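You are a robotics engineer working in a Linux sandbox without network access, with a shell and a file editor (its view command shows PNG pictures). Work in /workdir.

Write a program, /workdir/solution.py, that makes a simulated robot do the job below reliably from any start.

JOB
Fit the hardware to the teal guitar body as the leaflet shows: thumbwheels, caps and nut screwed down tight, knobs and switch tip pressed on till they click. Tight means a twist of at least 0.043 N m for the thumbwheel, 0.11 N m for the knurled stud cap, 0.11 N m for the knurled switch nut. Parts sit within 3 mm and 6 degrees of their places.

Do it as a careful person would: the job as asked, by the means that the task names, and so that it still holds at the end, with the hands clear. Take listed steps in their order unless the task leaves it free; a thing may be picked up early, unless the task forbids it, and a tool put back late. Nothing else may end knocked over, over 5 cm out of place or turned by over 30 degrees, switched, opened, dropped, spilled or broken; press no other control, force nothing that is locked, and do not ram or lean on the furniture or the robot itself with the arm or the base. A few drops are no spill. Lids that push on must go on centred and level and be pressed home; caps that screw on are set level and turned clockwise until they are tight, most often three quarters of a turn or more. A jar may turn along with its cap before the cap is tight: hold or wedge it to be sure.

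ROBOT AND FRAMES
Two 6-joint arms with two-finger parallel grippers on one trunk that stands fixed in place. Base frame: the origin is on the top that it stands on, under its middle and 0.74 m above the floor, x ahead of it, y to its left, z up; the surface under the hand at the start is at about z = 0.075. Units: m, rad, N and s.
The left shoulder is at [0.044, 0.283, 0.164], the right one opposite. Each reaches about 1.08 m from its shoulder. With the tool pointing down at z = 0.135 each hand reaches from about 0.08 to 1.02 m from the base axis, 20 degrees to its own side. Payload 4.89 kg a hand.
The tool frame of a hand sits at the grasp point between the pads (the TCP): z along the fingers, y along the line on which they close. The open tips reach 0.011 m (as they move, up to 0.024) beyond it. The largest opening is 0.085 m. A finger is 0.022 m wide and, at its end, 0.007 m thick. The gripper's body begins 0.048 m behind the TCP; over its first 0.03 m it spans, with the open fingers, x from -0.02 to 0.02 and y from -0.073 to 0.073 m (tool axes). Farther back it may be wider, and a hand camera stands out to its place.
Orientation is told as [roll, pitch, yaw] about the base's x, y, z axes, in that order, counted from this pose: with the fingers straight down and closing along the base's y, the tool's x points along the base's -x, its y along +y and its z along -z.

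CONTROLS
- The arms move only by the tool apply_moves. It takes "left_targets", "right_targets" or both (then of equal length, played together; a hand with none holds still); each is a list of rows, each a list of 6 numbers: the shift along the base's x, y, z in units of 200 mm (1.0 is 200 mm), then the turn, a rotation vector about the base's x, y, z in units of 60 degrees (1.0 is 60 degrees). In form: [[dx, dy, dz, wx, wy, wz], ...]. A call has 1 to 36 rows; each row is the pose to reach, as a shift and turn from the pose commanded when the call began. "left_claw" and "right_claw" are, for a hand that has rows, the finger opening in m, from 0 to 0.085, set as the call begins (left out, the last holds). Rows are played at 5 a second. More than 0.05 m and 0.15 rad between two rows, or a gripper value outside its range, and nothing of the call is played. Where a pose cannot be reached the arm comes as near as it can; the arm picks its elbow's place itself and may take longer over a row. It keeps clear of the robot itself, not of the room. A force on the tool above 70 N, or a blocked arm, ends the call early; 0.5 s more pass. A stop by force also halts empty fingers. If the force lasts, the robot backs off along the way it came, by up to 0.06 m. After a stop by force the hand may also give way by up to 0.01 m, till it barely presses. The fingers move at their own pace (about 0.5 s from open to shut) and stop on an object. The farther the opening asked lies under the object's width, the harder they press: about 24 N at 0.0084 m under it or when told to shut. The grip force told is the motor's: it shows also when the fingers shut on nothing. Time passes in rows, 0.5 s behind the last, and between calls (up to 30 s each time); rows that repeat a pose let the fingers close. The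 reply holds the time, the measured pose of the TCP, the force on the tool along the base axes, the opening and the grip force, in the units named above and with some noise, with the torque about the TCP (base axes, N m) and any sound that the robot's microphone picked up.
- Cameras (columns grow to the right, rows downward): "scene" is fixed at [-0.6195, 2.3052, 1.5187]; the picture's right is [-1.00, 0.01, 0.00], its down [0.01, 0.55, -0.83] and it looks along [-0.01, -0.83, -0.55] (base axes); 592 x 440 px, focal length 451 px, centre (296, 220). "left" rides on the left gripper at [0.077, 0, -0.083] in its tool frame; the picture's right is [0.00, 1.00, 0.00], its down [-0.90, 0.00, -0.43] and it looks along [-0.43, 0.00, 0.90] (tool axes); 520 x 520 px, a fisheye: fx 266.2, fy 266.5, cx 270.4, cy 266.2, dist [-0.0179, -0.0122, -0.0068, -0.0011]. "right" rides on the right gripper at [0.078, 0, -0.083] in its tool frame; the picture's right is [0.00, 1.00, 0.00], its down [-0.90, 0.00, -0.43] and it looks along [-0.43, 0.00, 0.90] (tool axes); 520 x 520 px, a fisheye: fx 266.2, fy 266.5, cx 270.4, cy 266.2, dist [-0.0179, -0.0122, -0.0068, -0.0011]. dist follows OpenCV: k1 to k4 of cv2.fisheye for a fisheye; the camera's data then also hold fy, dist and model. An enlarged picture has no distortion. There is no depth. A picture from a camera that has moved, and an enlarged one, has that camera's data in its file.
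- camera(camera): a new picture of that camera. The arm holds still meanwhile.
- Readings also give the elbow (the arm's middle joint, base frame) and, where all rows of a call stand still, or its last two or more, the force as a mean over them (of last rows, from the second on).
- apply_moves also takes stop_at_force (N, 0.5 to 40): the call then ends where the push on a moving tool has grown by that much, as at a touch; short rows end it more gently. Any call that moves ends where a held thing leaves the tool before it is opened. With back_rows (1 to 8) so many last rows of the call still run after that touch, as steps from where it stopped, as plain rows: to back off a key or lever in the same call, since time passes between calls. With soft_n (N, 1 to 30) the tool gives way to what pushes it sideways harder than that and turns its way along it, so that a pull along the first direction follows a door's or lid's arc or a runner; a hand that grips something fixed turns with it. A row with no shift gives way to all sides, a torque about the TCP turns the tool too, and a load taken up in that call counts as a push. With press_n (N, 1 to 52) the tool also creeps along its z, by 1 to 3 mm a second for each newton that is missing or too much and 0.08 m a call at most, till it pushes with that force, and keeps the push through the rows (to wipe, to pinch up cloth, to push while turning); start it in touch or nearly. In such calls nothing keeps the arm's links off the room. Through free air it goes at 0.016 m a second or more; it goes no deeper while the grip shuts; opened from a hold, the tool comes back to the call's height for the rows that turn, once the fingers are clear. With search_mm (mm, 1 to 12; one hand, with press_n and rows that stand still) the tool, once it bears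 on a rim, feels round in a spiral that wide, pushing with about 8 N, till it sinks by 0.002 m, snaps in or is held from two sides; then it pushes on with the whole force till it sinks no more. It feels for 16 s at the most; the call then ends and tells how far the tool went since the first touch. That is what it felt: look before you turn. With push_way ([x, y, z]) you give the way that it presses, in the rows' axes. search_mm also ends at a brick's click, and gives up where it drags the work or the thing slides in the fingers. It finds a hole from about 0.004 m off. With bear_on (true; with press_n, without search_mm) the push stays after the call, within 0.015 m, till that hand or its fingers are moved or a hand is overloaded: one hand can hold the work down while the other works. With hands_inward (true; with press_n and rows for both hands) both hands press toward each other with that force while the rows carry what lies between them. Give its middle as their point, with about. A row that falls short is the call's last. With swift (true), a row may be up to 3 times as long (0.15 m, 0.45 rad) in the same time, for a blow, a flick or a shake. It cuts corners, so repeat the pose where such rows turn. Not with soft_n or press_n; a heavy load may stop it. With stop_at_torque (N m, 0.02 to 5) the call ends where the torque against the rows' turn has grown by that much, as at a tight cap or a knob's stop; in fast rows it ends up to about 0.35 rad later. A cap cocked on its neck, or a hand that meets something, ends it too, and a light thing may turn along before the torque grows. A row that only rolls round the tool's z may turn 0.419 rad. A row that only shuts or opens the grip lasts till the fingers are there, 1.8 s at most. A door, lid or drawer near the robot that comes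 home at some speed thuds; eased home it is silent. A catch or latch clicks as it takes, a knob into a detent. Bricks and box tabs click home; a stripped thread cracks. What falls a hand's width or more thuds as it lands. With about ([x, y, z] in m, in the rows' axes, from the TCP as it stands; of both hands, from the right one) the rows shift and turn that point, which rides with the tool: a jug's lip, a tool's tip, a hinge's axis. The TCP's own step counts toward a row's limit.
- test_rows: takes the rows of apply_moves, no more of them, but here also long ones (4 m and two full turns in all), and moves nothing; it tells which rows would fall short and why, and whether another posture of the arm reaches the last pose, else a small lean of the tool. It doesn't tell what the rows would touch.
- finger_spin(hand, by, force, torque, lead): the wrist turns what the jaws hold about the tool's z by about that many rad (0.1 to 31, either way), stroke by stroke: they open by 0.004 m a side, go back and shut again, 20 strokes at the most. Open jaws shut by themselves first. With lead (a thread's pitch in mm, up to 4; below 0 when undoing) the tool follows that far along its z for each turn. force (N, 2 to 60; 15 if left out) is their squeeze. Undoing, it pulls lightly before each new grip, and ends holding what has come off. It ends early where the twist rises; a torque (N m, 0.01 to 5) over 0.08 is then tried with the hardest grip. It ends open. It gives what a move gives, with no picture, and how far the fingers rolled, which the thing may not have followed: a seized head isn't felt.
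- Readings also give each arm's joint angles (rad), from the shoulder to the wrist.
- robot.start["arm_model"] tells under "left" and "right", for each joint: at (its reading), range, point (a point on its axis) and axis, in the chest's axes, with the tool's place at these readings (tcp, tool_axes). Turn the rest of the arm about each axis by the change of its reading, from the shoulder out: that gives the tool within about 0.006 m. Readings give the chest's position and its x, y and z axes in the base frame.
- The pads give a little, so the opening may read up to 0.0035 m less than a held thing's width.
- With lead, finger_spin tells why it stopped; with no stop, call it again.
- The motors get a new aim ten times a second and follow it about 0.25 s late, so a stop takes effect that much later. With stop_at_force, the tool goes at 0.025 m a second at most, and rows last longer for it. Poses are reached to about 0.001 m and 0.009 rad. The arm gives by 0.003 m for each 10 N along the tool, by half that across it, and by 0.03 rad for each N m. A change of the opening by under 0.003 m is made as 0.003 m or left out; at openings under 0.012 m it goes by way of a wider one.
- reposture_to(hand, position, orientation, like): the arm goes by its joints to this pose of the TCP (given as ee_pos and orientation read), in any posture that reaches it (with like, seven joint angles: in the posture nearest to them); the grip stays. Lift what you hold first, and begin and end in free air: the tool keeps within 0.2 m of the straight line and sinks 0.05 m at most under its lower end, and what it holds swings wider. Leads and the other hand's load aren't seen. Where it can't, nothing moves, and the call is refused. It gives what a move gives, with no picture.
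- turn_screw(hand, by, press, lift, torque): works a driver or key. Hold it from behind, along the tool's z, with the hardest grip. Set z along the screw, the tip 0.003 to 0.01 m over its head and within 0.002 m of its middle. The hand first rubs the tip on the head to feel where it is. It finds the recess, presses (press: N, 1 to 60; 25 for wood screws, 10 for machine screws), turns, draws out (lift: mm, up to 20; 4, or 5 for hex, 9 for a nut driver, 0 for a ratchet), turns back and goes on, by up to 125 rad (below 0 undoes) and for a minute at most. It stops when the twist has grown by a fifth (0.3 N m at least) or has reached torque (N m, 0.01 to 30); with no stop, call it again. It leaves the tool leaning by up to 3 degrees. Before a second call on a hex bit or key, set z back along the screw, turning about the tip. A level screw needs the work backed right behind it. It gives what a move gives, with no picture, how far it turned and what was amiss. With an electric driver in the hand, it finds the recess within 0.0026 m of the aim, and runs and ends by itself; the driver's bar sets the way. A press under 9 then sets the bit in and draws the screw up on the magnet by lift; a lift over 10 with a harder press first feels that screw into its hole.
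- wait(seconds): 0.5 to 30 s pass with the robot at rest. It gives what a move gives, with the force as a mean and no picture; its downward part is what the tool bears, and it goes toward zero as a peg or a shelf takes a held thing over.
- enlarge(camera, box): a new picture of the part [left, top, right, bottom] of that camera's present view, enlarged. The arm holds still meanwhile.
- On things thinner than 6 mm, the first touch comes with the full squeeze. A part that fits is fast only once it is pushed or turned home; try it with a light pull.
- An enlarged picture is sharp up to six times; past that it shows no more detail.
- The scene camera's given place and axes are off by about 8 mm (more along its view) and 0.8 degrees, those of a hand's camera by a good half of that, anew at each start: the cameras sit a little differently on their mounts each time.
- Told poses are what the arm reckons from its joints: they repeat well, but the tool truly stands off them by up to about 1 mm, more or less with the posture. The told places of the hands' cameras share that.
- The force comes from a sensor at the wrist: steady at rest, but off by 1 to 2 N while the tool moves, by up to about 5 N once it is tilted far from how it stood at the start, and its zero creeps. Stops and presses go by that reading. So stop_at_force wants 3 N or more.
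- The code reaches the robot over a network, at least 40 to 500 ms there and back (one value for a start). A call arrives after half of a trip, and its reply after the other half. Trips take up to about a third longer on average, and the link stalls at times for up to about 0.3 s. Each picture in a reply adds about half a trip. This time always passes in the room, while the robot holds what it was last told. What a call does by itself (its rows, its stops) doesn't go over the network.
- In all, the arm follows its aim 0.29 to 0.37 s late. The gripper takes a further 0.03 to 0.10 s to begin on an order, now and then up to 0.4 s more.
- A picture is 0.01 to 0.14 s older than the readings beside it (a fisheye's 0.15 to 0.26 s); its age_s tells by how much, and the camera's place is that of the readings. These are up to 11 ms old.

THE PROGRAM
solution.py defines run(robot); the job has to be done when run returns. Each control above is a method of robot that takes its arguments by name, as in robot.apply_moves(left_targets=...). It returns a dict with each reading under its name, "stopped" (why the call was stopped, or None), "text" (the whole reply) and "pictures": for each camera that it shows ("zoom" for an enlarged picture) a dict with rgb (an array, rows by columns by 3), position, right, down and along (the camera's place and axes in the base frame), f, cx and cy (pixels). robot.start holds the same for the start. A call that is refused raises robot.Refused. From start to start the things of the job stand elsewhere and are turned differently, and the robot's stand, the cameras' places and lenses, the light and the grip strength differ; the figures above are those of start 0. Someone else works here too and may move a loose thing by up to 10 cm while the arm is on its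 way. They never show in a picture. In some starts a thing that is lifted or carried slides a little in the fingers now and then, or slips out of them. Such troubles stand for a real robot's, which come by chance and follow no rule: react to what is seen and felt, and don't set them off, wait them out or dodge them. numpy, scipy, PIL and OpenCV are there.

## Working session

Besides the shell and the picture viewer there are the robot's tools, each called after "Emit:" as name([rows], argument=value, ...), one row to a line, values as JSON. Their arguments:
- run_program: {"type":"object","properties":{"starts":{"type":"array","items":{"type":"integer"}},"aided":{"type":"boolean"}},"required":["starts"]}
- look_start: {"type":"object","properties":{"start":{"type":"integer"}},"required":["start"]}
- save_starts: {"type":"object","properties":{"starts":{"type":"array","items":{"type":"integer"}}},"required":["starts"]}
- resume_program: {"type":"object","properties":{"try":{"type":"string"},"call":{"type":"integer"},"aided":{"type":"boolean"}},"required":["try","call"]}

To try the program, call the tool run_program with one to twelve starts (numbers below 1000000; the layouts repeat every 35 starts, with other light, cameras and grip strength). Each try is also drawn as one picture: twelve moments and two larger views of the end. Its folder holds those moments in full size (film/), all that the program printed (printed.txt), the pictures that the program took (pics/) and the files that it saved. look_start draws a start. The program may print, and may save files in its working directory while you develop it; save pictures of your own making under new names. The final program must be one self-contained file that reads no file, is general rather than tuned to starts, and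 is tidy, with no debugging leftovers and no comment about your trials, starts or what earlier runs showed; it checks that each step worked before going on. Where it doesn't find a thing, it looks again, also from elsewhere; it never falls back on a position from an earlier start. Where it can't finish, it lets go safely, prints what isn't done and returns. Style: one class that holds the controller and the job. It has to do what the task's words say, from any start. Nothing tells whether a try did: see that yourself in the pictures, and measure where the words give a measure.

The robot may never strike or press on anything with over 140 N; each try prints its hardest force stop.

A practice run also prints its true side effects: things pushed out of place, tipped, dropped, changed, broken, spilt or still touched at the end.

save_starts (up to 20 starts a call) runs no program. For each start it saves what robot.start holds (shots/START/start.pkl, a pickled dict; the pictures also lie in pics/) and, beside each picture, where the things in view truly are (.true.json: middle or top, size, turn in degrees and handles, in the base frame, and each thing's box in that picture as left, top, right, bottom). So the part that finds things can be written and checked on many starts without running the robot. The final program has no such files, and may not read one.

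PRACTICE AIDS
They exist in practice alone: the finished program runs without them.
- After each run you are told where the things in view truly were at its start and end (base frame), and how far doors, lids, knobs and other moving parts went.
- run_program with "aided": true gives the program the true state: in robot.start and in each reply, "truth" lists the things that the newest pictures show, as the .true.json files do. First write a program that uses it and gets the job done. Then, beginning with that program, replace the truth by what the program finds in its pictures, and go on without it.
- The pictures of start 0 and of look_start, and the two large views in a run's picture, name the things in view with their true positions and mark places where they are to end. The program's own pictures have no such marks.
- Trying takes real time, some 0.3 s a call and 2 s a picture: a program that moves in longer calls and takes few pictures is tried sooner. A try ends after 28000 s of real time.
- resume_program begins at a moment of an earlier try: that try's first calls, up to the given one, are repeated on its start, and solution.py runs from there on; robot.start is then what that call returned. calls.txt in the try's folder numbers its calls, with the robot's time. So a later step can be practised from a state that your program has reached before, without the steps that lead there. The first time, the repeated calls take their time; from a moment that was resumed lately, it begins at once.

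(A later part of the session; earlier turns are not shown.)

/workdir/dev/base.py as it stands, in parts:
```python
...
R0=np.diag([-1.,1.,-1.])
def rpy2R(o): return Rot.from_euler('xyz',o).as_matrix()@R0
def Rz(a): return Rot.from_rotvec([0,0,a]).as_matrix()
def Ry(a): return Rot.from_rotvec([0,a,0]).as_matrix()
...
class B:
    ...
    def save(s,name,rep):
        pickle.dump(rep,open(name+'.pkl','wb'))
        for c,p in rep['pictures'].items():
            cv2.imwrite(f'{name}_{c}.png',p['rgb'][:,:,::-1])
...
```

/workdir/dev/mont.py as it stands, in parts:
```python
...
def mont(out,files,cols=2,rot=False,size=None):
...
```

View /workdir/pics/m.png

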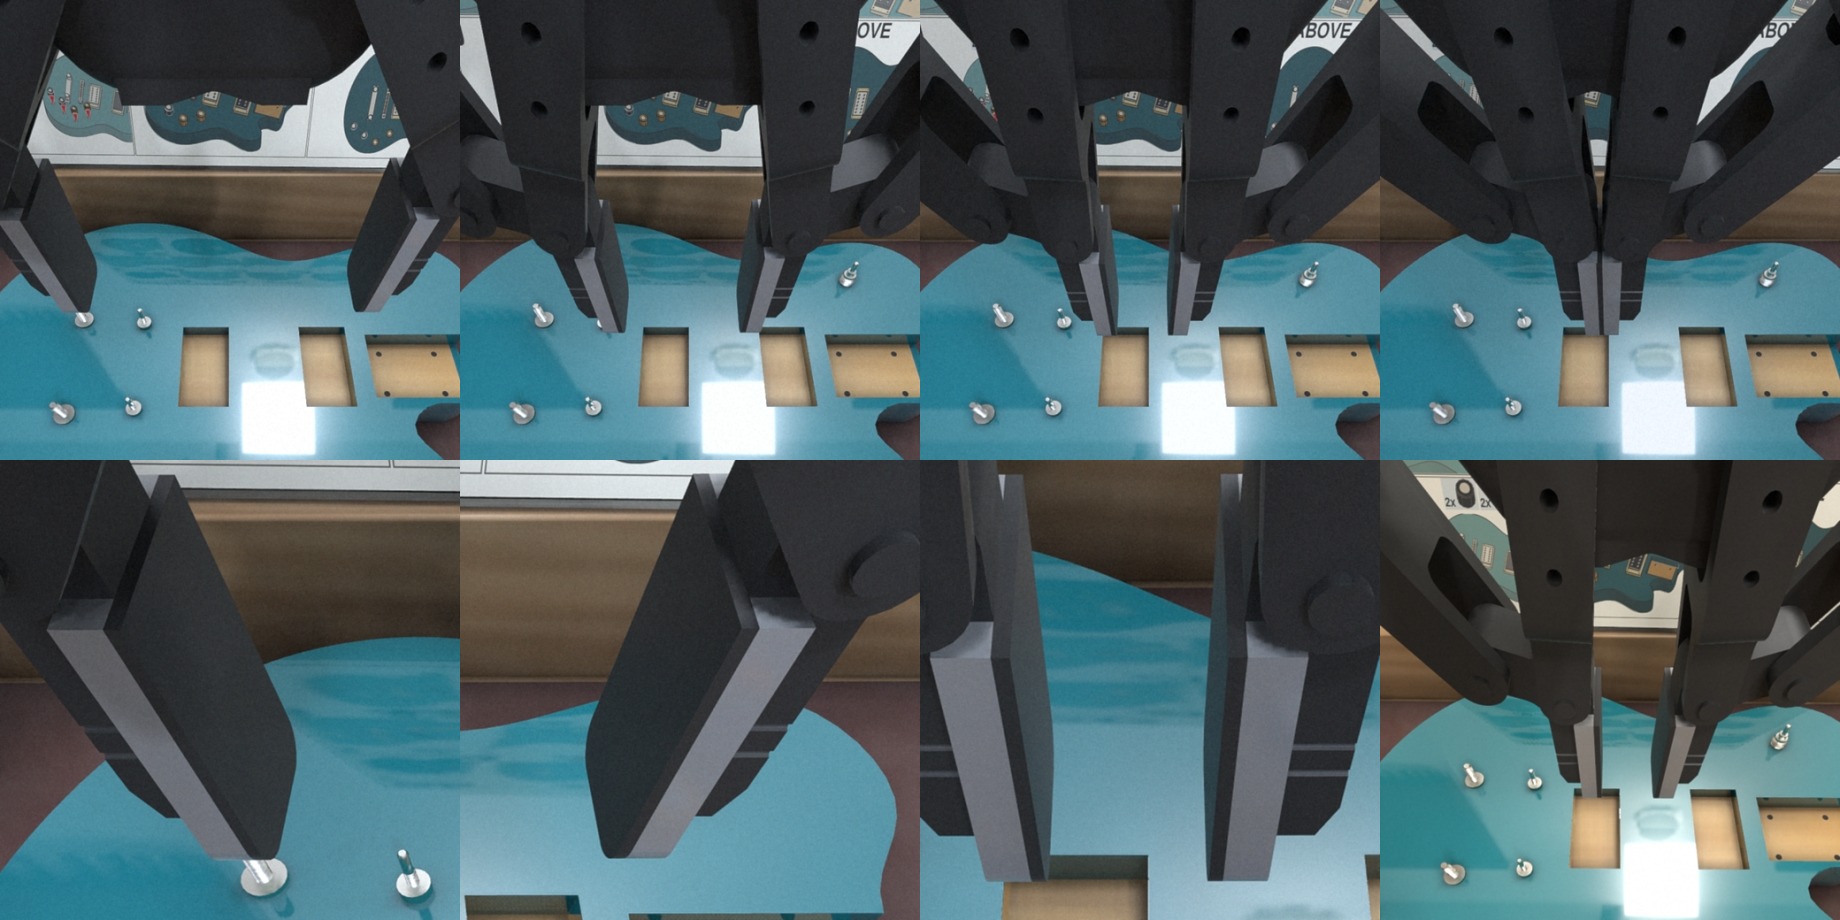

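View /workdir/pics/m2.png

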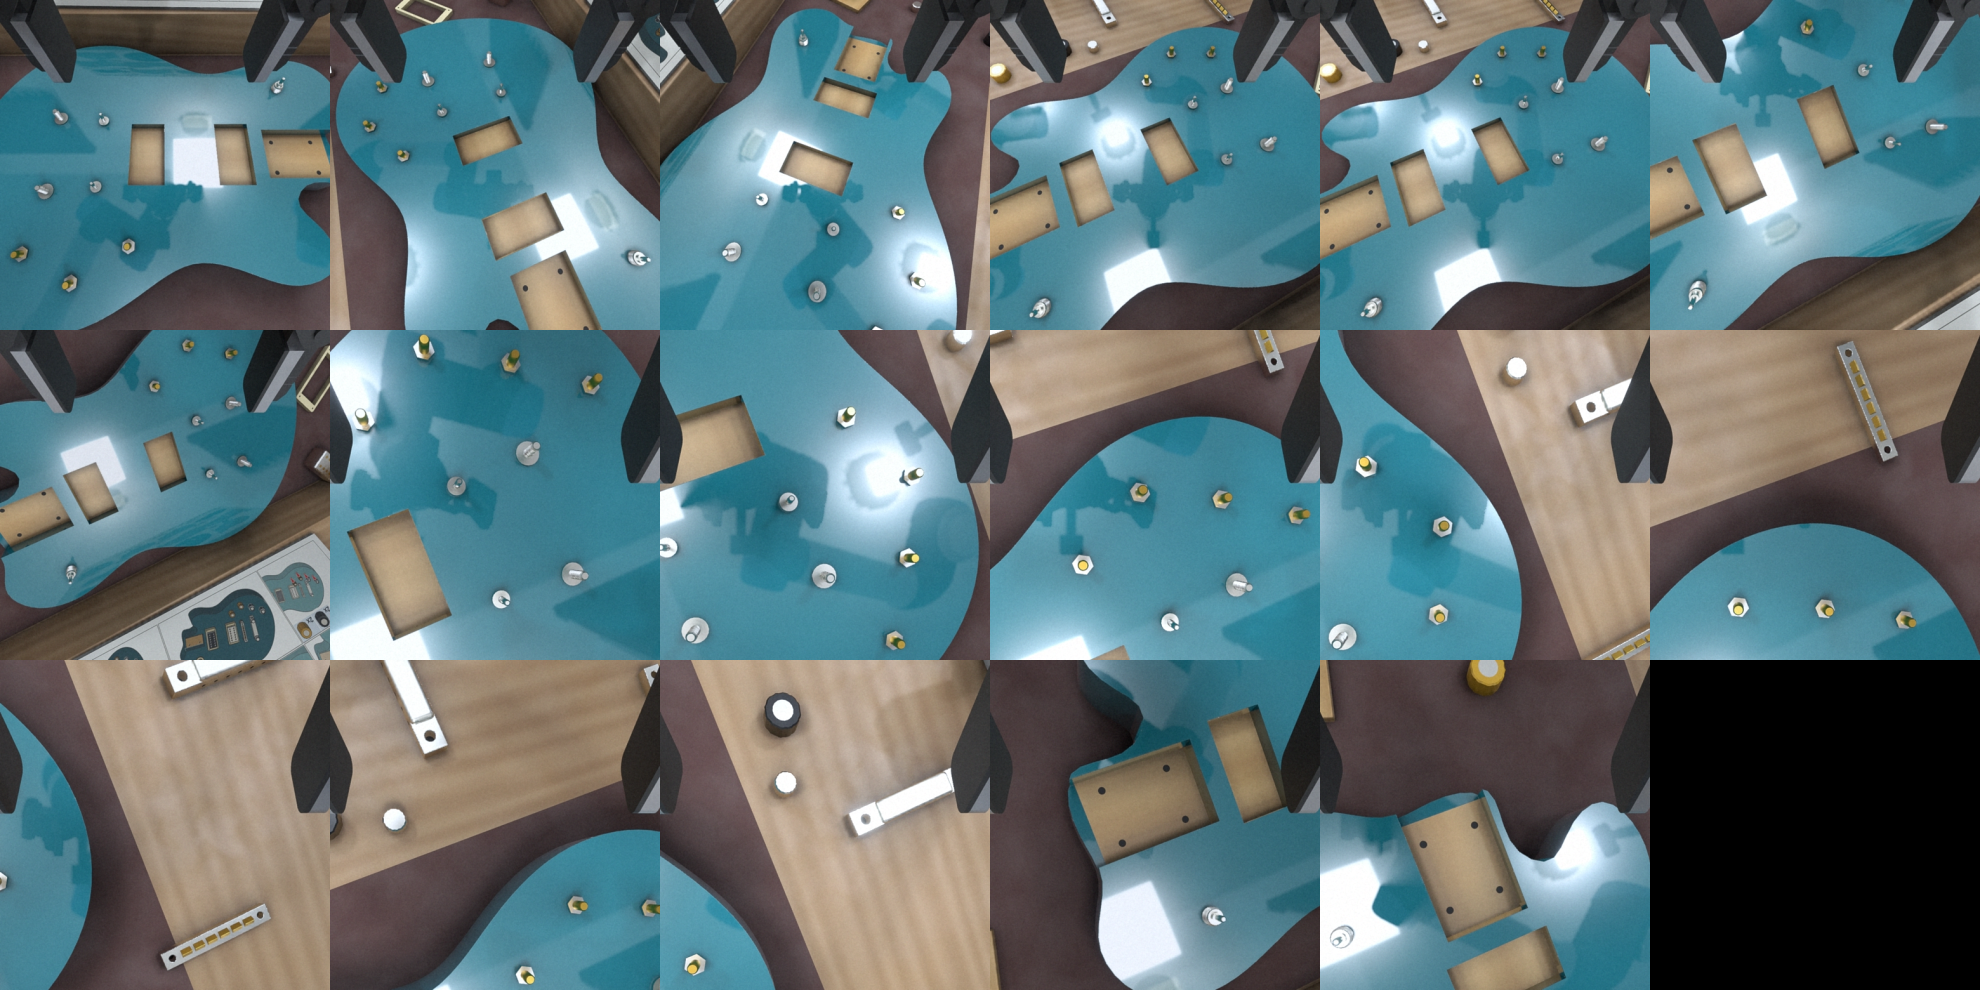

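```bash
cd /workdir; python3 - <<'EOF'
s=open('dev/base.py').read()
s+='''
def pose_R(yaw,tilt=0.): return Rz(yaw)@Ry(tilt)@R0
def angles(rep,h):
    q=rep[h+'_joint angles']; o=rep[h+'_orientation']
    g=(q[6]-q[0])*(1 if h=='left' else -1)
    return g+(o[2]-g+np.pi)%(2*np.pi)-np.pi,o[1]
def mv(b,h,p=None,yaw=None,tilt=0.,claw=None,hold=2,step=0.04,**kw):
    p0=np.array(b.last[h+'_ee_pos']); Ra=rpy2R(b.last[h+'_orientation']); y0,t0=angles(b.last,h)
    p=p0 if p is None else np.array(p,float); yaw=y0 if yaw is None else yaw
    n=max(1,int(np.ceil(max(np.linalg.norm(p-p0)/step,np.hypot(yaw-y0,tilt-t0)/0.13))))
    if n>22:
        mv(b,h,(p+p0)/2,(yaw+y0)/2,(tilt+t0)/2,claw,0,step); return mv(b,h,p,yaw,tilt,claw,hold,step)
    rows=[]
    for k in range(1,n+1):
        t=k/n; w=Rot.from_matrix(pose_R(y0+(yaw-y0)*t,t0+(tilt-t0)*t)@Ra.T).as_rotvec()
        rows.append([float(x) for x in list((p-p0)*t/0.2)+list(w/(np.pi/3))])
    a={h+'_targets':rows+[rows[-1]]*hold}
    if claw is not None:a[h+'_claw']=claw
    b.last=b.r.apply_moves(**a,**kw)
    if b.last['stopped']: print('STOP',b.last['stopped'])
    return b.last
'''
open('dev/base.py','w').write(s)
EOF
cat dev/base.py > solution.py; cat >> solution.py <<'EOF'
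def run(robot):
    b=B(robot)
    def box(h,bx,name):
        rep=robot.enlarge(camera=h,box=bx); rep['tool']=(b.last[h+'_ee_pos'],b.last[h+'_orientation'],b.last[h+'_finger_gap']); rep['box']=bx
        b.save(name,rep); return rep
    def err(h,p,yaw,tag=''):
        print(tag,h,np.round((np.array(b.last[h+'_ee_pos'])-p)*1000,1),round(angles(b.last,h)[0]-yaw,3),b.last[h+'_orientation'][:2],b.last[h+'_wrist_force'])
    for h,o,sg in(('left','right',1),('right','left',-1)):
        mv(b,o,[0.45,-0.4*sg,0.3],0)
        mv(b,h,[0.40,0.05,0.2],0)
        for g in (0.085,0.06,0.04,0.018,0.0):
            mv(b,h,claw=g,hold=5); b.last=robot.wait(seconds=0.5)
            box(h,[140,260,400,440],f'{h}_f{int(g*1000):02d}')
            if g==0.085:
                box(h,[120,300,220,400],f'{h}_fa'); box(h,[320,300,420,400],f'{h}_fb')
            if g==0.018: box(h,[220,290,320,390],f'{h}_fc')
        mv(b,h,claw=0.085,hold=3)
        k=0
        for yaw,tilt,z in((0,0,0.2),(1.2*sg,0,0.2),(-1.2*sg,0,0.2),(-2.6*sg,0,0.2),(0,0.5,0.2),(0,0,0.13),(0,-0.3,0.18)):
            R=Rz(yaw)@Ry(tilt)@R0
            P=np.array([0.45,0.05,0.045])
            cam=R@np.array([0.077,0,-0.083]); dirn=R@np.array([-0.33,0,0.94])
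            p=P-dirn*((z+0.083-0.045)/0.94)-cam
            mv(b,h,p,yaw,tilt,hold=3); err(h,p,yaw); b.last=robot.wait(seconds=0.5); err(h,p,yaw,' w')
            box(h,[130,100,410,380],f'{h}_v{k}'); k+=1
        mv(b,h,[0.45,0.05,0.25],0)
        for j,(x,y) in enumerate([(0.50,0.15),(0.41,0.15),(0.36,0.21),(0.34,0.11),(0.54,-0.09)]):
            for yaw in (0,-1.57*sg):
                p=np.array([x,y,0.10])
                mv(b,h,p,yaw,hold=3); err(h,p,yaw)
                if j==0:
                    for _ in range(3): mv(b,h,p,yaw,hold=1); err(h,p,yaw,'   again')
                box(h,[185,210,355,380],f'{h}_c{j}_{int(abs(yaw))}')
        mv(b,h,[0.45,0.05,0.25],0)
    mv(b,'right',[0.45,-0.4,0.3],0)
    mv(b,'left',[0.3,0.3,0.2],0)
    for x,y in((0.215,0.44),(0.2,0.42),(0.17,0.42),(0.19,0.5),(0.12,0.28),(0.08,0.05),(0.2,0.6)):
        d=np.array([x,y,0.2])-b.last['left_ee_pos']
        for yaw in(0,1.5,3,-1.5):
            r=robot.test_rows(left_targets=[list(d/0.2)+[0,0,yaw/(np.pi/3)],[d[0]/0.2,d[1]/0.2,-0.18/0.2,0,0,yaw/(np.pi/3)]])
            print(x,y,yaw,r['text'], [k for k in r.keys() if k not in('text','stopped','pictures')])
EOF
```

```text
(no output)
```

Emit:
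run_program(starts=[0,35])

```text
start 0: the program ran to its end; ended at 253 s after 170 calls; force stops 0; side effects: none; picture: runs/008_start0/film.png
truly, at the start (base frame, m): black pickup middle [0.215, 0.44, 0.013], turned 68.0 degrees; pickup ring middle [0.477, 0.458, 0.004], turned 74.0 degrees; silver pickup middle [0.589, 0.342, 0.013], turned 129.0 degrees; pickup ring middle [0.438, 0.347, 0.004], turned -140.0 degrees; saddle bridge middle [0.235, 0.267, 0.007], turned -88.0 degrees; tailpiece middle [0.151, 0.082, 0.008], turned 93.0 degrees; round switch plate middle [0.511, -0.26, 0.018], turned -105.0 degrees; thumbwheel middle [0.569, -0.276, 0.02], turned -105.0 degrees; knurled stud cap middle [0.4, -0.269, 0.006], turned 9.0 degrees; thumbwheel middle [0.553, -0.334, 0.02], turned -105.0 degrees; knurled stud cap middle [0.237, 0.041, 0.006], turned -17.0 degrees; knurled switch nut middle [0.495, -0.318, 0.02], turned -105.0 degrees; switch tip middle [0.158, -0.152, 0.005], turned 130.0 degrees; gold control knob middle [0.38, -0.222, 0.008], turned -37.0 degrees; gold control knob middle [0.231, -0.099, 0.008], turned -31.0 degrees; black control knob middle [0.269, -0.239, 0.008], turned 102.0 degrees
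truly, at the end (base frame, m): black pickup middle [0.215, 0.44, 0.013], turned 68.0 degrees; pickup ring middle [0.477, 0.458, 0.004], turned 74.0 degrees; silver pickup middle [0.589, 0.342, 0.013], turned 129.0 degrees; pickup ring middle [0.438, 0.347, 0.004], turned -140.0 degrees; saddle bridge middle [0.235, 0.267, 0.007], turned -88.0 degrees; tailpiece middle [0.151, 0.082, 0.008], turned 93.0 degrees; round switch plate middle [0.511, -0.26, 0.018], turned -105.0 degrees; thumbwheel middle [0.569, -0.276, 0.02], turned -105.0 degrees; knurled stud cap middle [0.4, -0.269, 0.006], turned 9.0 degrees; thumbwheel middle [0.553, -0.334, 0.02], turned -105.0 degrees; knurled stud cap middle [0.237, 0.041, 0.006], turned -17.0 degrees; knurled switch nut middle [0.495, -0.318, 0.02], turned -105.0 degrees; switch tip middle [0.158, -0.152, 0.005], turned 130.0 degrees; gold control knob middle [0.38, -0.222, 0.008], turned -37.0 degrees; gold control knob middle [0.231, -0.099, 0.008], turned -31.0 degrees; black control knob middle [0.269, -0.239, 0.008], turned 102.0 degrees
ere; it does with the tool turned by [0.175, -0.192, 0.0] rad about the base axes) ['left hand would fall short']
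0.12 0.28 3 left hand would fall short: row 1, 2 (row 1: the arm would meet the robot's body; short by 0.081 m and 1.344 rad; no clear posture reaches the last pose from here; it does with the tool turned by [0.524, -0.07, 0.0] rad about the base axes) ['left hand would fall short']
0.12 0.28 -1.5 left hand would fall short: row 1, 2 (row 1: the arm would meet the robot's body; short by 0.072 m and 0.593 rad; no clear posture reaches the last pose from here; it does with the tool turned by [0.349, 0.401, 0.0] rad about the base axes) ['left hand would fall short']
0.08 0.05 0 every row is in reach ['every row is in reach']
0.08 0.05 1.5 left hand would fall short: row 2 (row 2: the arm would meet the robot's body; short by 0.041 m and 0.0 rad; no clear posture reaches the last pose from here) ['left hand would fall short']
0.08 0.05 3 left hand would fall short: row 1, 2 (row 1: joint 6 at its end (1 is at the shoulder); short by 0.091 m and 0.803 rad; another posture of the arm reaches the last pose) ['left hand would fall short']
0.08 0.05 -1.5 left hand would fall short: row 2 (row 2: the arm would meet the robot's body; short by 0.041 m and 0.0 rad; no clear posture reaches the last pose from here) ['left hand would fall short']
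0.2 0.6 0 left hand would fall short: row 1, 2 (row 1: the arm would meet the robot's body; short by 0.129 m and 0.0 rad; no clear posture reaches the last pose from here; it does with the tool turned by [-0.262, 0.0, 0.0] rad about the base axes) ['left hand would fall short']
0.2 0.6 1.5 left hand would fall short: row 1, 2 (row 1: the arm would meet the robot's body; short by 0.129 m and 0.611 rad; no clear posture reaches the last pose from here; it does with the tool turned by [-0.262, 0.017, 0.0] rad about the base axes) ['left hand would fall short']
0.2 0.6 3 left hand would fall short: row 1, 2 (row 1: the arm would meet the robot's body; short by 0.129 m and 1.222 rad; no clear posture reaches the last pose from here; it does with the tool turned by [0.262, -0.035, 0.0] rad about the base axes) ['left hand would fall short']
0.2 0.6 -1.5 left hand would fall short: row 1, 2 (row 1: the arm would meet the robot's body; short by 0.156 m and 0.733 rad; no clear posture reaches the last pose from here; it does with the tool turned by [-0.017, 0.262, 0.0] rad about the base axes) ['left hand would fall short']

start 35: the program ran to its end; ended at 232 s after 170 calls; force stops 0; side effects: none; picture: runs/008_start35/film.png
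truly, at the start (base frame, m): black pickup middle [0.215, 0.44, 0.013], turned 68.0 degrees; pickup ring middle [0.477, 0.458, 0.004], turned 74.0 degrees; silver pickup middle [0.589, 0.342, 0.013], turned 129.0 degrees; pickup ring middle [0.438, 0.347, 0.004], turned -140.0 degrees; saddle bridge middle [0.235, 0.267, 0.007], turned -88.0 degrees; tailpiece middle [0.151, 0.082, 0.008], turned 93.0 degrees; round switch plate middle [0.511, -0.26, 0.018], turned -105.0 degrees; thumbwheel middle [0.569, -0.276, 0.02], turned -105.0 degrees; knurled stud cap middle [0.4, -0.269, 0.006], turned 9.0 degrees; thumbwheel middle [0.553, -0.334, 0.02], turned -105.0 degrees; knurled stud cap middle [0.237, 0.041, 0.006], turned -17.0 degrees; knurled switch nut middle [0.495, -0.318, 0.02], turned -105.0 degrees; switch tip middle [0.158, -0.152, 0.005], turned 130.0 degrees; gold control knob middle [0.38, -0.222, 0.008], turned -37.0 degrees; gold control knob middle [0.231, -0.099, 0.008], turned -31.0 degrees; black control knob middle [0.269, -0.239, 0.008], turned 102.0 degrees
truly, at the end (base frame, m): black pickup middle [0.215, 0.44, 0.013], turned 68.0 degrees; pickup ring middle [0.477, 0.458, 0.004], turned 74.0 degrees; silver pickup middle [0.589, 0.342, 0.013], turned 129.0 degrees; pickup ring middle [0.438, 0.347, 0.004], turned -140.0 degrees; saddle bridge middle [0.235, 0.267, 0.007], turned -88.0 degrees; tailpiece middle [0.151, 0.082, 0.008], turned 93.0 degrees; round switch plate middle [0.511, -0.26, 0.018], turned -105.0 degrees; thumbwheel middle [0.569, -0.276, 0.02], turned -105.0 degrees; knurled stud cap middle [0.4, -0.269, 0.006], turned 9.0 degrees; thumbwheel middle [0.553, -0.334, 0.02], turned -105.0 degrees; knurled stud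 cap middle [0.237, 0.041, 0.006], turned -17.0 degrees; knurled switch nut middle [0.495, -0.318, 0.02], turned -105.0 degrees; switch tip middle [0.158, -0.152, 0.005], turned 130.0 degrees; gold control knob middle [0.38, -0.222, 0.008], turned -37.0 degrees; gold control knob middle [0.231, -0.099, 0.008], turned -31.0 degrees; black control knob middle [0.269, -0.239, 0.008], turned 102.0 degrees
axes) ['left hand would fall short']
0.12 0.28 3 left hand would fall short: row 1, 2 (row 1: the arm would meet the robot's body; short by 0.081 m and 1.344 rad; no clear posture reaches the last pose from here; it does with the tool turned by [0.524, -0.07, 0.0] rad about the base axes) ['left hand would fall short']
0.12 0.28 -1.5 left hand would fall short: row 1, 2 (row 1: the arm would meet the robot's body; short by 0.072 m and 0.593 rad; no clear posture reaches the last pose from here; it does with the tool turned by [0.349, 0.401, 0.0] rad about the base axes) ['left hand would fall short']
0.08 0.05 0 every row is in reach ['every row is in reach']
0.08 0.05 1.5 left hand would fall short: row 2 (row 2: the arm would meet the robot's body; short by 0.041 m and 0.0 rad; no clear posture reaches the last pose from here; it does with the tool turned by [-0.262, 0.017, 0.0] rad about the base axes) ['left hand would fall short']
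0.08 0.05 3 left hand would fall short: row 1, 2 (row 1: joint 6 at its end (1 is at the shoulder); short by 0.09 m and 0.803 rad; another posture of the arm reaches the last pose) ['left hand would fall short']
0.08 0.05 -1.5 left hand would fall short: row 2 (row 2: the arm would meet the robot's body; short by 0.041 m and 0.0 rad; no clear posture reaches the last pose from here) ['left hand would fall short']
0.2 0.6 0 left hand would fall short: row 1, 2 (row 1: the arm would meet the robot's body; short by 0.128 m and 0.0 rad; no clear posture reaches the last pose from here; it does with the tool turned by [-0.262, 0.0, 0.0] rad about the base axes) ['left hand would fall short']
0.2 0.6 1.5 left hand would fall short: row 1, 2 (row 1: the arm would meet the robot's body; short by 0.129 m and 0.611 rad; no clear posture reaches the last pose from here; it does with the tool turned by [-0.262, 0.017, 0.0] rad about the base axes) ['left hand would fall short']
0.2 0.6 3 left hand would fall short: row 1, 2 (row 1: the arm would meet the robot's body; short by 0.128 m and 1.222 rad; no clear posture reaches the last pose from here; it does with the tool turned by [0.262, -0.035, 0.0] rad about the base axes) ['left hand would fall short']
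0.2 0.6 -1.5 left hand would fall short: row 1, 2 (row 1: the arm would meet the robot's body; short by 0.154 m and 0.733 rad; no clear posture reaches the last pose from here; it does with the tool turned by [-0.017, 0.262, 0.0] rad about the base axes) ['left hand would fall short']
```

```bash
cd /workdir; cut -c1-330 runs/008_start0/printed.txt
```

```text
 left [ 0.1 -0.3  0.1] 0.002 [0.002, 0.0] [-0.3, 0.2, 0.2]
 w left [ 0.1 -0.3  0.1] 0.002 [0.002, 0.0] [-0.1, 0.2, 0.1]
 left [-0.5  0.3  0.1] -0.004 [-0.003, 0.0] [-0.1, 0.5, -0.5]
 w left [-0.5  0.3  0.1] -0.004 [-0.003, 0.0] [-0.3, 0.5, -0.7]
 left [ 0.8 -0.1  0.3] -0.0 [-0.007, 0.0] [-0.6, -0.1, -0.4]
 w left [ 0.8 -0.2  0.3] -0.0 [-0.007, 0.0] [-0.6, -0.1, -0.3]
 left [-0.3 -0.7 -0.6] 0.001 [0.0, 0.0] [-0.3, 0.7, -0.9]
 w left [-0.3 -0.7 -0.6] 0.001 [0.0, 0.0] [-0.2, 0.7, -0.6]
 left [0.3 0.3 0.2] 0.0 [0.005, 0.503] [-1.0, 0.4, 0.3]
 w left [0.3 0.3 0.2] -0.002 [0.005, 0.503] [-1.1, 0.2, 0.4]
 left [0.3 0.7 0.2] 0.003 [-0.002, -0.002] [0.6, -0.2, 0.5]
 w left [0.3 0.8 0.2] 0.003 [-0.002, -0.002] [0.6, 0.1, 0.5]
 left [-0.4  0.1  0.1] -0.005 [0.0, -0.297] [0.4, -0.4, -0.5]
 w left [-0.4  0.1 -0. ] -0.005 [0.0, -0.297] [0.3, -0.1, -0.6]
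 left [ 0.1 -0.1  0. ] 0.0 [-0.005, -0.002] [0.0, -0.1, 0.1]
   again left [ 0.1 -0.3  0. ] 0.0 [0.003, 0.007] [-0.3, -0.2, -0.3]
   again left [ 0.  -0.3  0.1] 0.0 [0.003, -0.004] [0.3, 0.0, -0.2]
   again left [0.2 0.6 0.3] 0.0 [-0.005, -0.002] [-0.5, -0.3, -0.1]
 left [ 0.2 -0.5  0. ] 0.004 [0.0, 0.002] [-1.1, 0.4, -0.4]
   again left [0.3 0.5 0.3] -0.004 [0.002, 0.001] [-0.6, 0.6, -0.2]
   again left [-0.9 -0.6  0. ] -0.004 [0.002, 0.001] [-0.3, 0.2, 0.0]
   again left [ 0.3  0.6 -0.5] 0.006 [0.002, 0.002] [-0.8, 0.0, -0.3]
 left [-0.2 -0.3 -0.1] 0.0 [-0.001, -0.007] [-0.1, 0.6, 0.2]
 left [0.2 0.  0.4] -0.001 [-0.005, 0.002] [-0.7, 0.7, -0.2]
 left [0.1 0.  0. ] 0.002 [0.002, -0.002] [0.3, 0.7, -0.3]
 left [ 0.1 -0.1 -0.3] 0.001 [0.0, 0.002] [-0.1, -0.2, -0.1]
 left [0.1 0.2 0. ] -0.003 [0.002, -0.001] [-0.3, -0.2, 0.3]
 left [-0.5  0.  -0.4] 0.005 [0.0, -0.002] [-0.8, -0.3, -0.4]
 left [ 0.7 -0.2  0.3] -0.002 [-0.002, 0.005] [-0.3, -0.1, -0.2]
 left [-0.1 -0.2  0.2] -0.002 [-0.001, 0.0] [-0.3, -0.1, -0.1]
 right [ 0.4 -0.1  0.1] 0.0 [-0.002, 0.0] [-1.3, 0.0, 0.1]
 w right [ 0.4 -0.1  0.1] 0.0 [-0.002, 0.0] [-1.1, 0.4, 0.1]
 right [ 0.2 -0.1  0.3] -0.001 [0.004, 0.002] [-0.4, 0.0, -0.6]
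 w right [ 0.2 -0.1  0.3] -0.001 [0.004, 0.002] [-0.3, 0.2, -0.6]
 right [-0.1 -0.2 -0.4] -0.003 [0.0, -0.002] [-0.1, 0.7, -0.3]
 w right [-0.1 -0.2 -0.4] -0.003 [0.0, -0.002] [-0.1, 0.8, -0.3]
 right [-0.1 -0.   0.5] -0.001 [0.0, -0.003] [-0.3, -0.1, -0.7]
 w right [-0.1  0.1  0.5] -0.001 [0.0, -0.003] [-0.3, 0.2, -0.7]
 right [-0.3  0.1  0.3] 0.005 [0.0, 0.503] [0.9, 0.5, -0.9]
 w right [-0.3  0.   0.2] 0.005 [0.0, 0.503] [1.1, 0.4, -0.8]
 right [0.1 0.1 0. ] 0.0 [0.002, 0.002] [-0.5, 0.5, -0.1]
 w right [ 0.1  0.1 -0.1] 0.0 [0.002, 0.002] [-0.3, 0.5, -0.4]
 right [ 0.1 -0.4 -0.2] 0.0 [0.002, -0.302] [-0.3, -0.1, 0.5]
 w right [ 0.1 -0.5 -0.2] 0.0 [0.002, -0.302] [-0.5, -0.2, 0.5]
 right [ 0.6  0.5 -0.3] 0.002 [0.001, 0.0] [-0.7, 0.5, -0.4]
   again right [-0.8  0.3 -0.4] -0.007 [0.0, 0.0] [-0.2, 0.2, -0.2]
   again right [ 0.2 -0.8  0.8] 0.002 [0.0, 0.0] [0.1, -0.3, -0.1]
   again right [ 0.   0.5 -0.2] 0.002 [0.0, 0.0] [0.0, -0.5, 0.1]
 right [-0.3  0.5  0.2] -0.001 [0.0, -0.001] [-0.2, -0.1, -0.1]
   again right [ 0.9 -0.5 -0.2] -0.001 [0.0, -0.001] [-0.3, -0.3, 0.0]
   again right [-0.3 -0.4 -0.1] -0.001 [0.0, -0.001] [-0.7, 0.1, 0.0]
   again right [-0.2  0.5 -0.1] -0.001 [0.0, -0.001] [-0.5, -0.3, 0.0]
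 right [ 0.2 -0.2  0.5] 0.005 [-0.004, 0.005] [0.0, -0.3, -0.6]
 right [ 0.  -0.3  0.1] 0.0 [0.003, 0.002] [0.0, -0.3, 0.3]
 right [ 0.2 -0.1 -0.3] 0.0 [-0.003, -0.005] [0.0, -0.1, 0.0]
 right [-0.1  0.7 -0.4] -0.001 [0.0, 0.002] [0.0, 0.6, -0.4]
 right [-0.6 -0.5  0.2] 0.002 [0.001, -0.002] [-0.2, 0.7, -0.1]
 right [ 0.2  0.  -0.4] -0.003 [-0.001, -0.001] [0.0, -0.3, 0.2]
 right [-0.3  0.3  0.1] -0.001 [-0.004, 0.003] [-0.8, -0.4, 0.0]
 right [0.4 0.4 0. ] 0.003 [0.007, 0.0] [-0.2, 0.3, 0.1]
0.215 0.44 0 left hand would fall short: row 1, 2 (row 1: the arm would meet the robot's body; short by 0.049 m and 0.0 rad; no clear posture reaches the last pose from here; it does with the tool turned by [-0.367, 0.367, 0.0] rad about the base axes) ['left hand would fall short']
0.215 0.44 1.5 left hand would fall short: row 1, 2 (row 1: the arm would meet the robot's body; short by 0.026 m and 0.244 rad; no clear posture reaches the last pose from here; it does with the tool turned by [-0.349, 0.401, 0.0] rad about the base axes) ['left hand would fall short']
0.215 0.44 3 left hand would fall short: row 1, 2 (row 1: the arm would meet the robot's body; short by 0.063 m and 1.152 rad; no clear posture reaches the last pose from here; it does with the tool turned by [0.209, 0.157, 0.0] rad about the base axes) ['left hand would fall short']
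0.215 0.44 -1.5 left hand would fall short: row 1, 2 (row 1: the arm would meet the robot's body; short by 0.065 m and 0.593 rad; no clear posture reaches the last pose from here; it does with the tool turned by [-0.035, 0.524, 0.0] rad about the base axes) ['left hand would fall short']
0.2 0.42 0 left hand would fall short: row 1, 2 (row 1: the arm would meet the robot's body; short by 0.053 m and 0.0 rad; no clear posture reaches the last pose from here; it does with the tool turned by [0.0, 0.524, 0.0] rad about the base axes) ['left hand would fall short']
0.2 0.42 1.5 left hand would fall short: row 1, 2 (row 1: the arm would meet the robot's body; short by 0.041 m and 0.384 rad; no clear posture reaches the last pose from here) ['left hand would fall short']
0.2 0.42 3 left hand would fall short: row 1, 2 (row 1: the arm would meet the robot's body; short by 0.068 m and 1.292 rad; no clear posture reaches the last pose from here; it does with the tool turned by [0.209, 0.157, 0.0] rad about the base axes) ['left hand would fall short']
0.2 0.42 -1.5 left hand would fall short: row 1, 2 (row 1: the arm would meet the robot's body; short by 0.069 m and 0.663 rad; no clear posture reaches the last pose from here) ['left hand would fall short']
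0.17 0.42 0 left hand would fall short: row 1, 2 (row 1: the arm would meet the robot's body; short by 0.079 m and 0.0 rad; no clear posture reaches the last pose from here) ['left hand would fall short']
0.17 0.42 1.5 left hand would fall short: row 1, 2 (row 1: the arm would meet the robot's body; short by 0.067 m and 0.576 rad; no clear posture reaches the last pose from here) ['left hand would fall short']
0.17 0.42 3 left hand would fall short: row 1, 2 (row 1: the arm would meet the robot's body; short by 0.091 m and 1.536 rad; no clear posture reaches the last pose from here; it does with the tool turned by [0.419, 0.314, 0.0] rad about the base axes) ['left hand would fall short']
0.17 0.42 -1.5 left hand would fall short: row 1, 2 (row 1: the arm would meet the robot's body; short by 0.094 m and 0.803 rad; no clear posture reaches the last pose from here) ['left hand would fall short']
0.19 0.5 0 left hand would fall short: row 1, 2 (row 1: the arm would meet the robot's body; short by 0.107 m and 0.0 rad; no clear posture reaches the last pose from here; it does with the tool turned by [-0.367, 0.367, 0.0] rad about the base axes) ['left hand would fall short']
0.19 0.5 1.5 left hand would fall short: row 1, 2 (row 1: the arm would meet the robot's body; short by 0.072 m and 0.471 rad; no clear posture reaches the last pose from here; it does with the tool turned by [-0.349, 0.401, 0.0] rad about the base axes) ['left hand would fall short']
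0.19 0.5 3 left hand would fall short: row 1, 2 (row 1: the arm would meet the robot's body; short by 0.109 m and 1.431 rad; no clear posture reaches the last pose from here; it does with the tool turned by [0.035, 0.262, 0.0] rad about the base axes) ['left hand would fall short']
0.19 0.5 -1.5 left hand would fall short: row 1, 2 (row 1: the arm would meet the robot's body; short by 0.124 m and 0.82 rad; no clear posture reaches the last pose from here; it does with the tool turned by [-0.035, 0.524, 0.0] rad about the base axes) ['left hand would fall short']
0.12 0.28 0 left hand would fall short: row 1, 2 (row 1: the arm would meet the robot's body; short by 0.021 m and 0.0 rad; no clear posture reaches the last pose from here; it does with the tool turned by [0.524, 0.0, 0.0] rad about the base axes) ['left hand would fall short']
0.12 0.28 1.5 left hand would fall short: row 1, 2 (row 1: the arm would meet the robot's body; short by 0.07 m and 0.593 rad; no clear posture reaches the last pose from here; it does with the tool turned by [0.175, -0.192, 0.0] rad about the base axes) ['left hand would fall short']
0.12 0.28 3 left hand would fall short: row 1, 2 (row 1: the arm would meet the robot's body; short by 0.081 m and 1.344 rad; no clear posture reaches the last pose from here; it does with the tool turned by [0.524, -0.07, 0.0] rad about the base axes) ['left hand would fall short']
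0.12 0.28 -1.5 left hand would fall short: row 1, 2 (row 1: the arm would meet the robot's body; short by 0.072 m and 0.593 rad; no clear posture reaches the last pose from here; it does with the tool turned by [0.349, 0.401, 0.0] rad about the base axes) ['left hand would fall short']
0.08 0.05 0 every row is in reach ['every row is in reach']
0.08 0.05 1.5 left hand would fall short: row 2 (row 2: the arm would meet the robot's body; short by 0.041 m and 0.0 rad; no clear posture reaches the last pose from here) ['left hand would fall short']
0.08 0.05 3 left hand would fall short: row 1, 2 (row 1: joint 6 at its end (1 is at the shoulder); short by 0.091 m and 0.803 rad; another posture of the arm reaches the last pose) ['left hand would fall short']
0.08 0.05 -1.5 left hand would fall short: row 2 (row 2: the arm would meet the robot's body; short by 0.041 m and 0.0 rad; no clear posture reaches the last pose from here) ['left hand would fall short']
0.2 0.6 0 left hand would fall short: row 1, 2 (row 1: the arm would meet the robot's body; short by 0.129 m and 0.0 rad; no clear posture reaches the last pose from here; it does with the tool turned by [-0.262, 0.0, 0.0] rad about the base axes) ['left hand would fall short']
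0.2 0.6 1.5 left hand would fall short: row 1, 2 (row 1: the arm would meet the robot's body; short by 0.129 m and 0.611 rad; no clear posture reaches the last pose from here; it does with the tool turned by [-0.262, 0.017, 0.0] rad about the base axes) ['left hand would fall short']
0.2 0.6 3 left hand would fall short: row 1, 2 (row 1: the arm would meet the robot's body; short by 0.129 m and 1.222 rad; no clear posture reaches the last pose from here; it does with the tool turned by [0.262, -0.035, 0.0] rad about the base axes) ['left hand would fall short']
0.2 0.6 -1.5 left hand would fall short: row 1, 2 (row 1: the arm would meet the robot's body; short by 0.156 m and 0.733 rad; no clear posture reaches the last pose from here; it does with the tool turned by [-0.017, 0.262, 0.0] rad about the base axes) ['left hand would fall short']
```

```bash
cd /workdir
cat > dev/core.py <<'EOF'
import numpy as np, cv2, pickle
from scipy.spatial.transform import Rotation as Rot
from scipy.ndimage import map_coordinates
from scipy.optimize import least_squares
R0=np.diag([-1.,1.,-1.])
def rpy2R(o): return Rot.from_euler('xyz',o).as_matrix()@R0
def T(R,p):
    M=np.eye(4); M[:3,:3]=R; M[:3,3]=p; return M
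def se3(v): return T(Rot.from_rotvec(v[3:]).as_matrix(),v[:3])
def app(M,P): return P@M[:3,:3].T+M[:3,3]
def camT(p):
    A=np.array([p['right'],p['down'],p['along']]).T; u,_,vt=np.linalg.svd(A); return T(u@vt,p['position'])
def proj(pic,C,P):
    q=(P-C[:3,3])@C[:3,:3]
    return q[:,:2]/q[:,2:]*pic['f']+[pic['cx'],pic['cy']]
def load(f):
    r=pickle.load(open(f,'rb')); p=r['pictures']['zoom']; p['tool']=T(rpy2R(r['tool'][1]),r['tool'][0]); p['gap']=r['tool'][2]
    p['img']=cv2.GaussianBlur(p['rgb'].astype(np.float32),(0,0),0.8); p['C']=camT(p); p['name']=f; return p
def seg(a,b,step=0.002,m=0.001):
    a,b=np.array(a,float),np.array(b,float); L=np.linalg.norm(b-a); t=(b-a)/L
    n=max(2,int((L-2*m)/step)); s=np.linspace(m,L-m,n)
    return a+s[:,None]*t,np.tile(t,(n,1))
def circ(c,r,n=24,a0=0,a1=2*np.pi):
    a=a0+(np.arange(n)+.5)/n*(a1-a0)
    return np.array(c)+r*np.stack([np.cos(a),np.sin(a),0*a],1),np.stack([-np.sin(a),np.cos(a),0*a],1)
def cat(L): return np.concatenate([l[0] for l in L]),np.concatenate([l[1] for l in L])
def edges(pic,uv,nrm,reach,prior=None):
    """offset along the normal of the best edge, and its strength"""
    s=np.arange(-reach-1,reach+1.01,0.5); tg=np.stack([-nrm[:,1],nrm[:,0]],1); acc=0
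    for k in(-1.5,0,1.5):
        q=(uv[:,None]+s[None,:,None]*nrm[:,None]+k*tg[:,None]).astype(np.float32)
        acc=acc+cv2.remap(pic['img'],q[...,0],q[...,1],cv2.INTER_LINEAR,borderMode=cv2.BORDER_REPLICATE)/3
    g=np.linalg.norm(acc[:,2:]-acc[:,:-2],axis=2); s=s[1:-1]
    pk=np.zeros_like(g); pk[:,1:-1]=np.where((g[:,1:-1]>=g[:,2:])&(g[:,1:-1]>=g[:,:-2]),g[:,1:-1],0)
    sc=pk/(pk+8)*np.exp(-0.5*(s/(prior or reach*0.7))**2)
    i=np.clip(sc.argmax(1),1,len(s)-2); j=np.arange(len(i))
    a,b,c=g[j,i-1],g[j,i],g[j,i+1]
    d=np.clip(0.5*(a-c)/np.minimum(a-2*b+c,-1e-6),-1,1)
    ok=(uv>3).all(1)&(uv<516).all(1)
    return s[i]+0.5*d,pk[j,i]*ok
def fit(pics,model,x0,reaches,scale,prior=None,verbose=False):
    """model(x,pic)->(P,Tn,C)"""
    x=np.array(x0,float); scale=np.array(scale,float)
    for reach in reaches:
        obs=[]
        for p in pics:
            P,Tn,C=model(x,p); uv=proj(p,C,P); t=proj(p,C,P+1e-4*Tn)-uv; t/=np.linalg.norm(t,axis=1,keepdims=True)+1e-12
            n=np.stack([-t[:,1],t[:,0]],1); d,g=edges(p,uv,n,reach)
            obs.append((uv+d[:,None]*n,n,np.where(g>3,g/(g+8),0)))
        def res(y):
            out=[]
            for p,(q,n,w) in zip(pics,obs):
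                P,Tn,C=model(y,p); out.append(((proj(p,C,P)-q)*n).sum(1))
            return np.concatenate(out)
        W=np.concatenate([o[2] for o in obs]); r=res(x)
        J=np.stack([(res(x+1e-3*scale*e)-r)/1e-3 for e in np.eye(len(x))],1)
        dx=np.zeros(len(x)); c=max(0.5,reach/4)
        for it in range(8):
            w=W/(1+((r+J@dx)/c)**2)**(2 if it>2 else 1)
            H=J.T@(J*w[:,None])+np.eye(len(x))*0.25; dx=-np.linalg.solve(H,J.T@(w*r)+0.25*(x-x0)/scale)
        x=x+dx*scale; rr=r+J@dx
        if verbose: print(reach,'inl',round(float((abs(rr[W>0])<0.7).mean()),2),'med',round(float(np.median(abs(rr[W>0]))),3))
    return x,np.sqrt(np.diag(np.linalg.inv(H)))*scale*0.4
def draw(p,P,C,k=2,col=(0,0,255)):
    im=cv2.resize(p['rgb'][:,:,::-1],None,fx=k,fy=k,interpolation=cv2.INTER_CUBIC)
    for u in proj(p,C,P):
        if np.abs(u).max()<2000: cv2.circle(im,tuple(int(round(((a+.5)*k-.5)*16)) for a in u),12,col,-1,cv2.LINE_AA,4)
    return im
def rectify(p,C,M,x0,x1,y0,y1,z,res):
    X,Y=np.meshgrid(np.arange(x0,x1,res),np.arange(y1,y0,-res))
    uv=proj(p,C,app(M,np.stack([X.ravel(),Y.ravel(),np.full(X.size,z)],1))).astype(np.float32).reshape(*X.shape,2)
    return cv2.remap(p['rgb'][:,:,::-1],uv[...,0],uv[...,1],cv2.INTER_CUBIC)
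EOF
python3 - <<'EOF'
import sys; sys.path.insert(0,'dev')
from core import *; from mont import mont
M=T(Rot.from_euler('z',-90,degrees=True).as_matrix(),[0.45,0.051,0])
ims=[]
for f in('left_v0','left_v3'):
    p=load(f'runs/008_start0/{f}_zoom.pkl'.replace('_zoom',''))
    im=rectify(p,p['C'],M,-0.22,0.22,-0.16,0.16,0.045,0.0005)
    for x in np.arange(-0.2,0.21,0.05):
        c=int((x+0.22)/0.0005); cv2.line(im,(c,0),(c,640),(0,255,255),1); cv2.putText(im,'%d'%round(x*1000),(c,12),0,0.4,(0,255,255))
    for y in np.arange(-0.15,0.16,0.05):
        c=int((0.16-y)/0.0005); cv2.line(im,(0,c),(880,c),(0,255,255),1); cv2.putText(im,'%d'%round(y*1000),(0,c),0,0.4,(0,255,255))
    ims.append(im)
mont('pics/m.png',ims)
EOF
```

```text
(no output)
```

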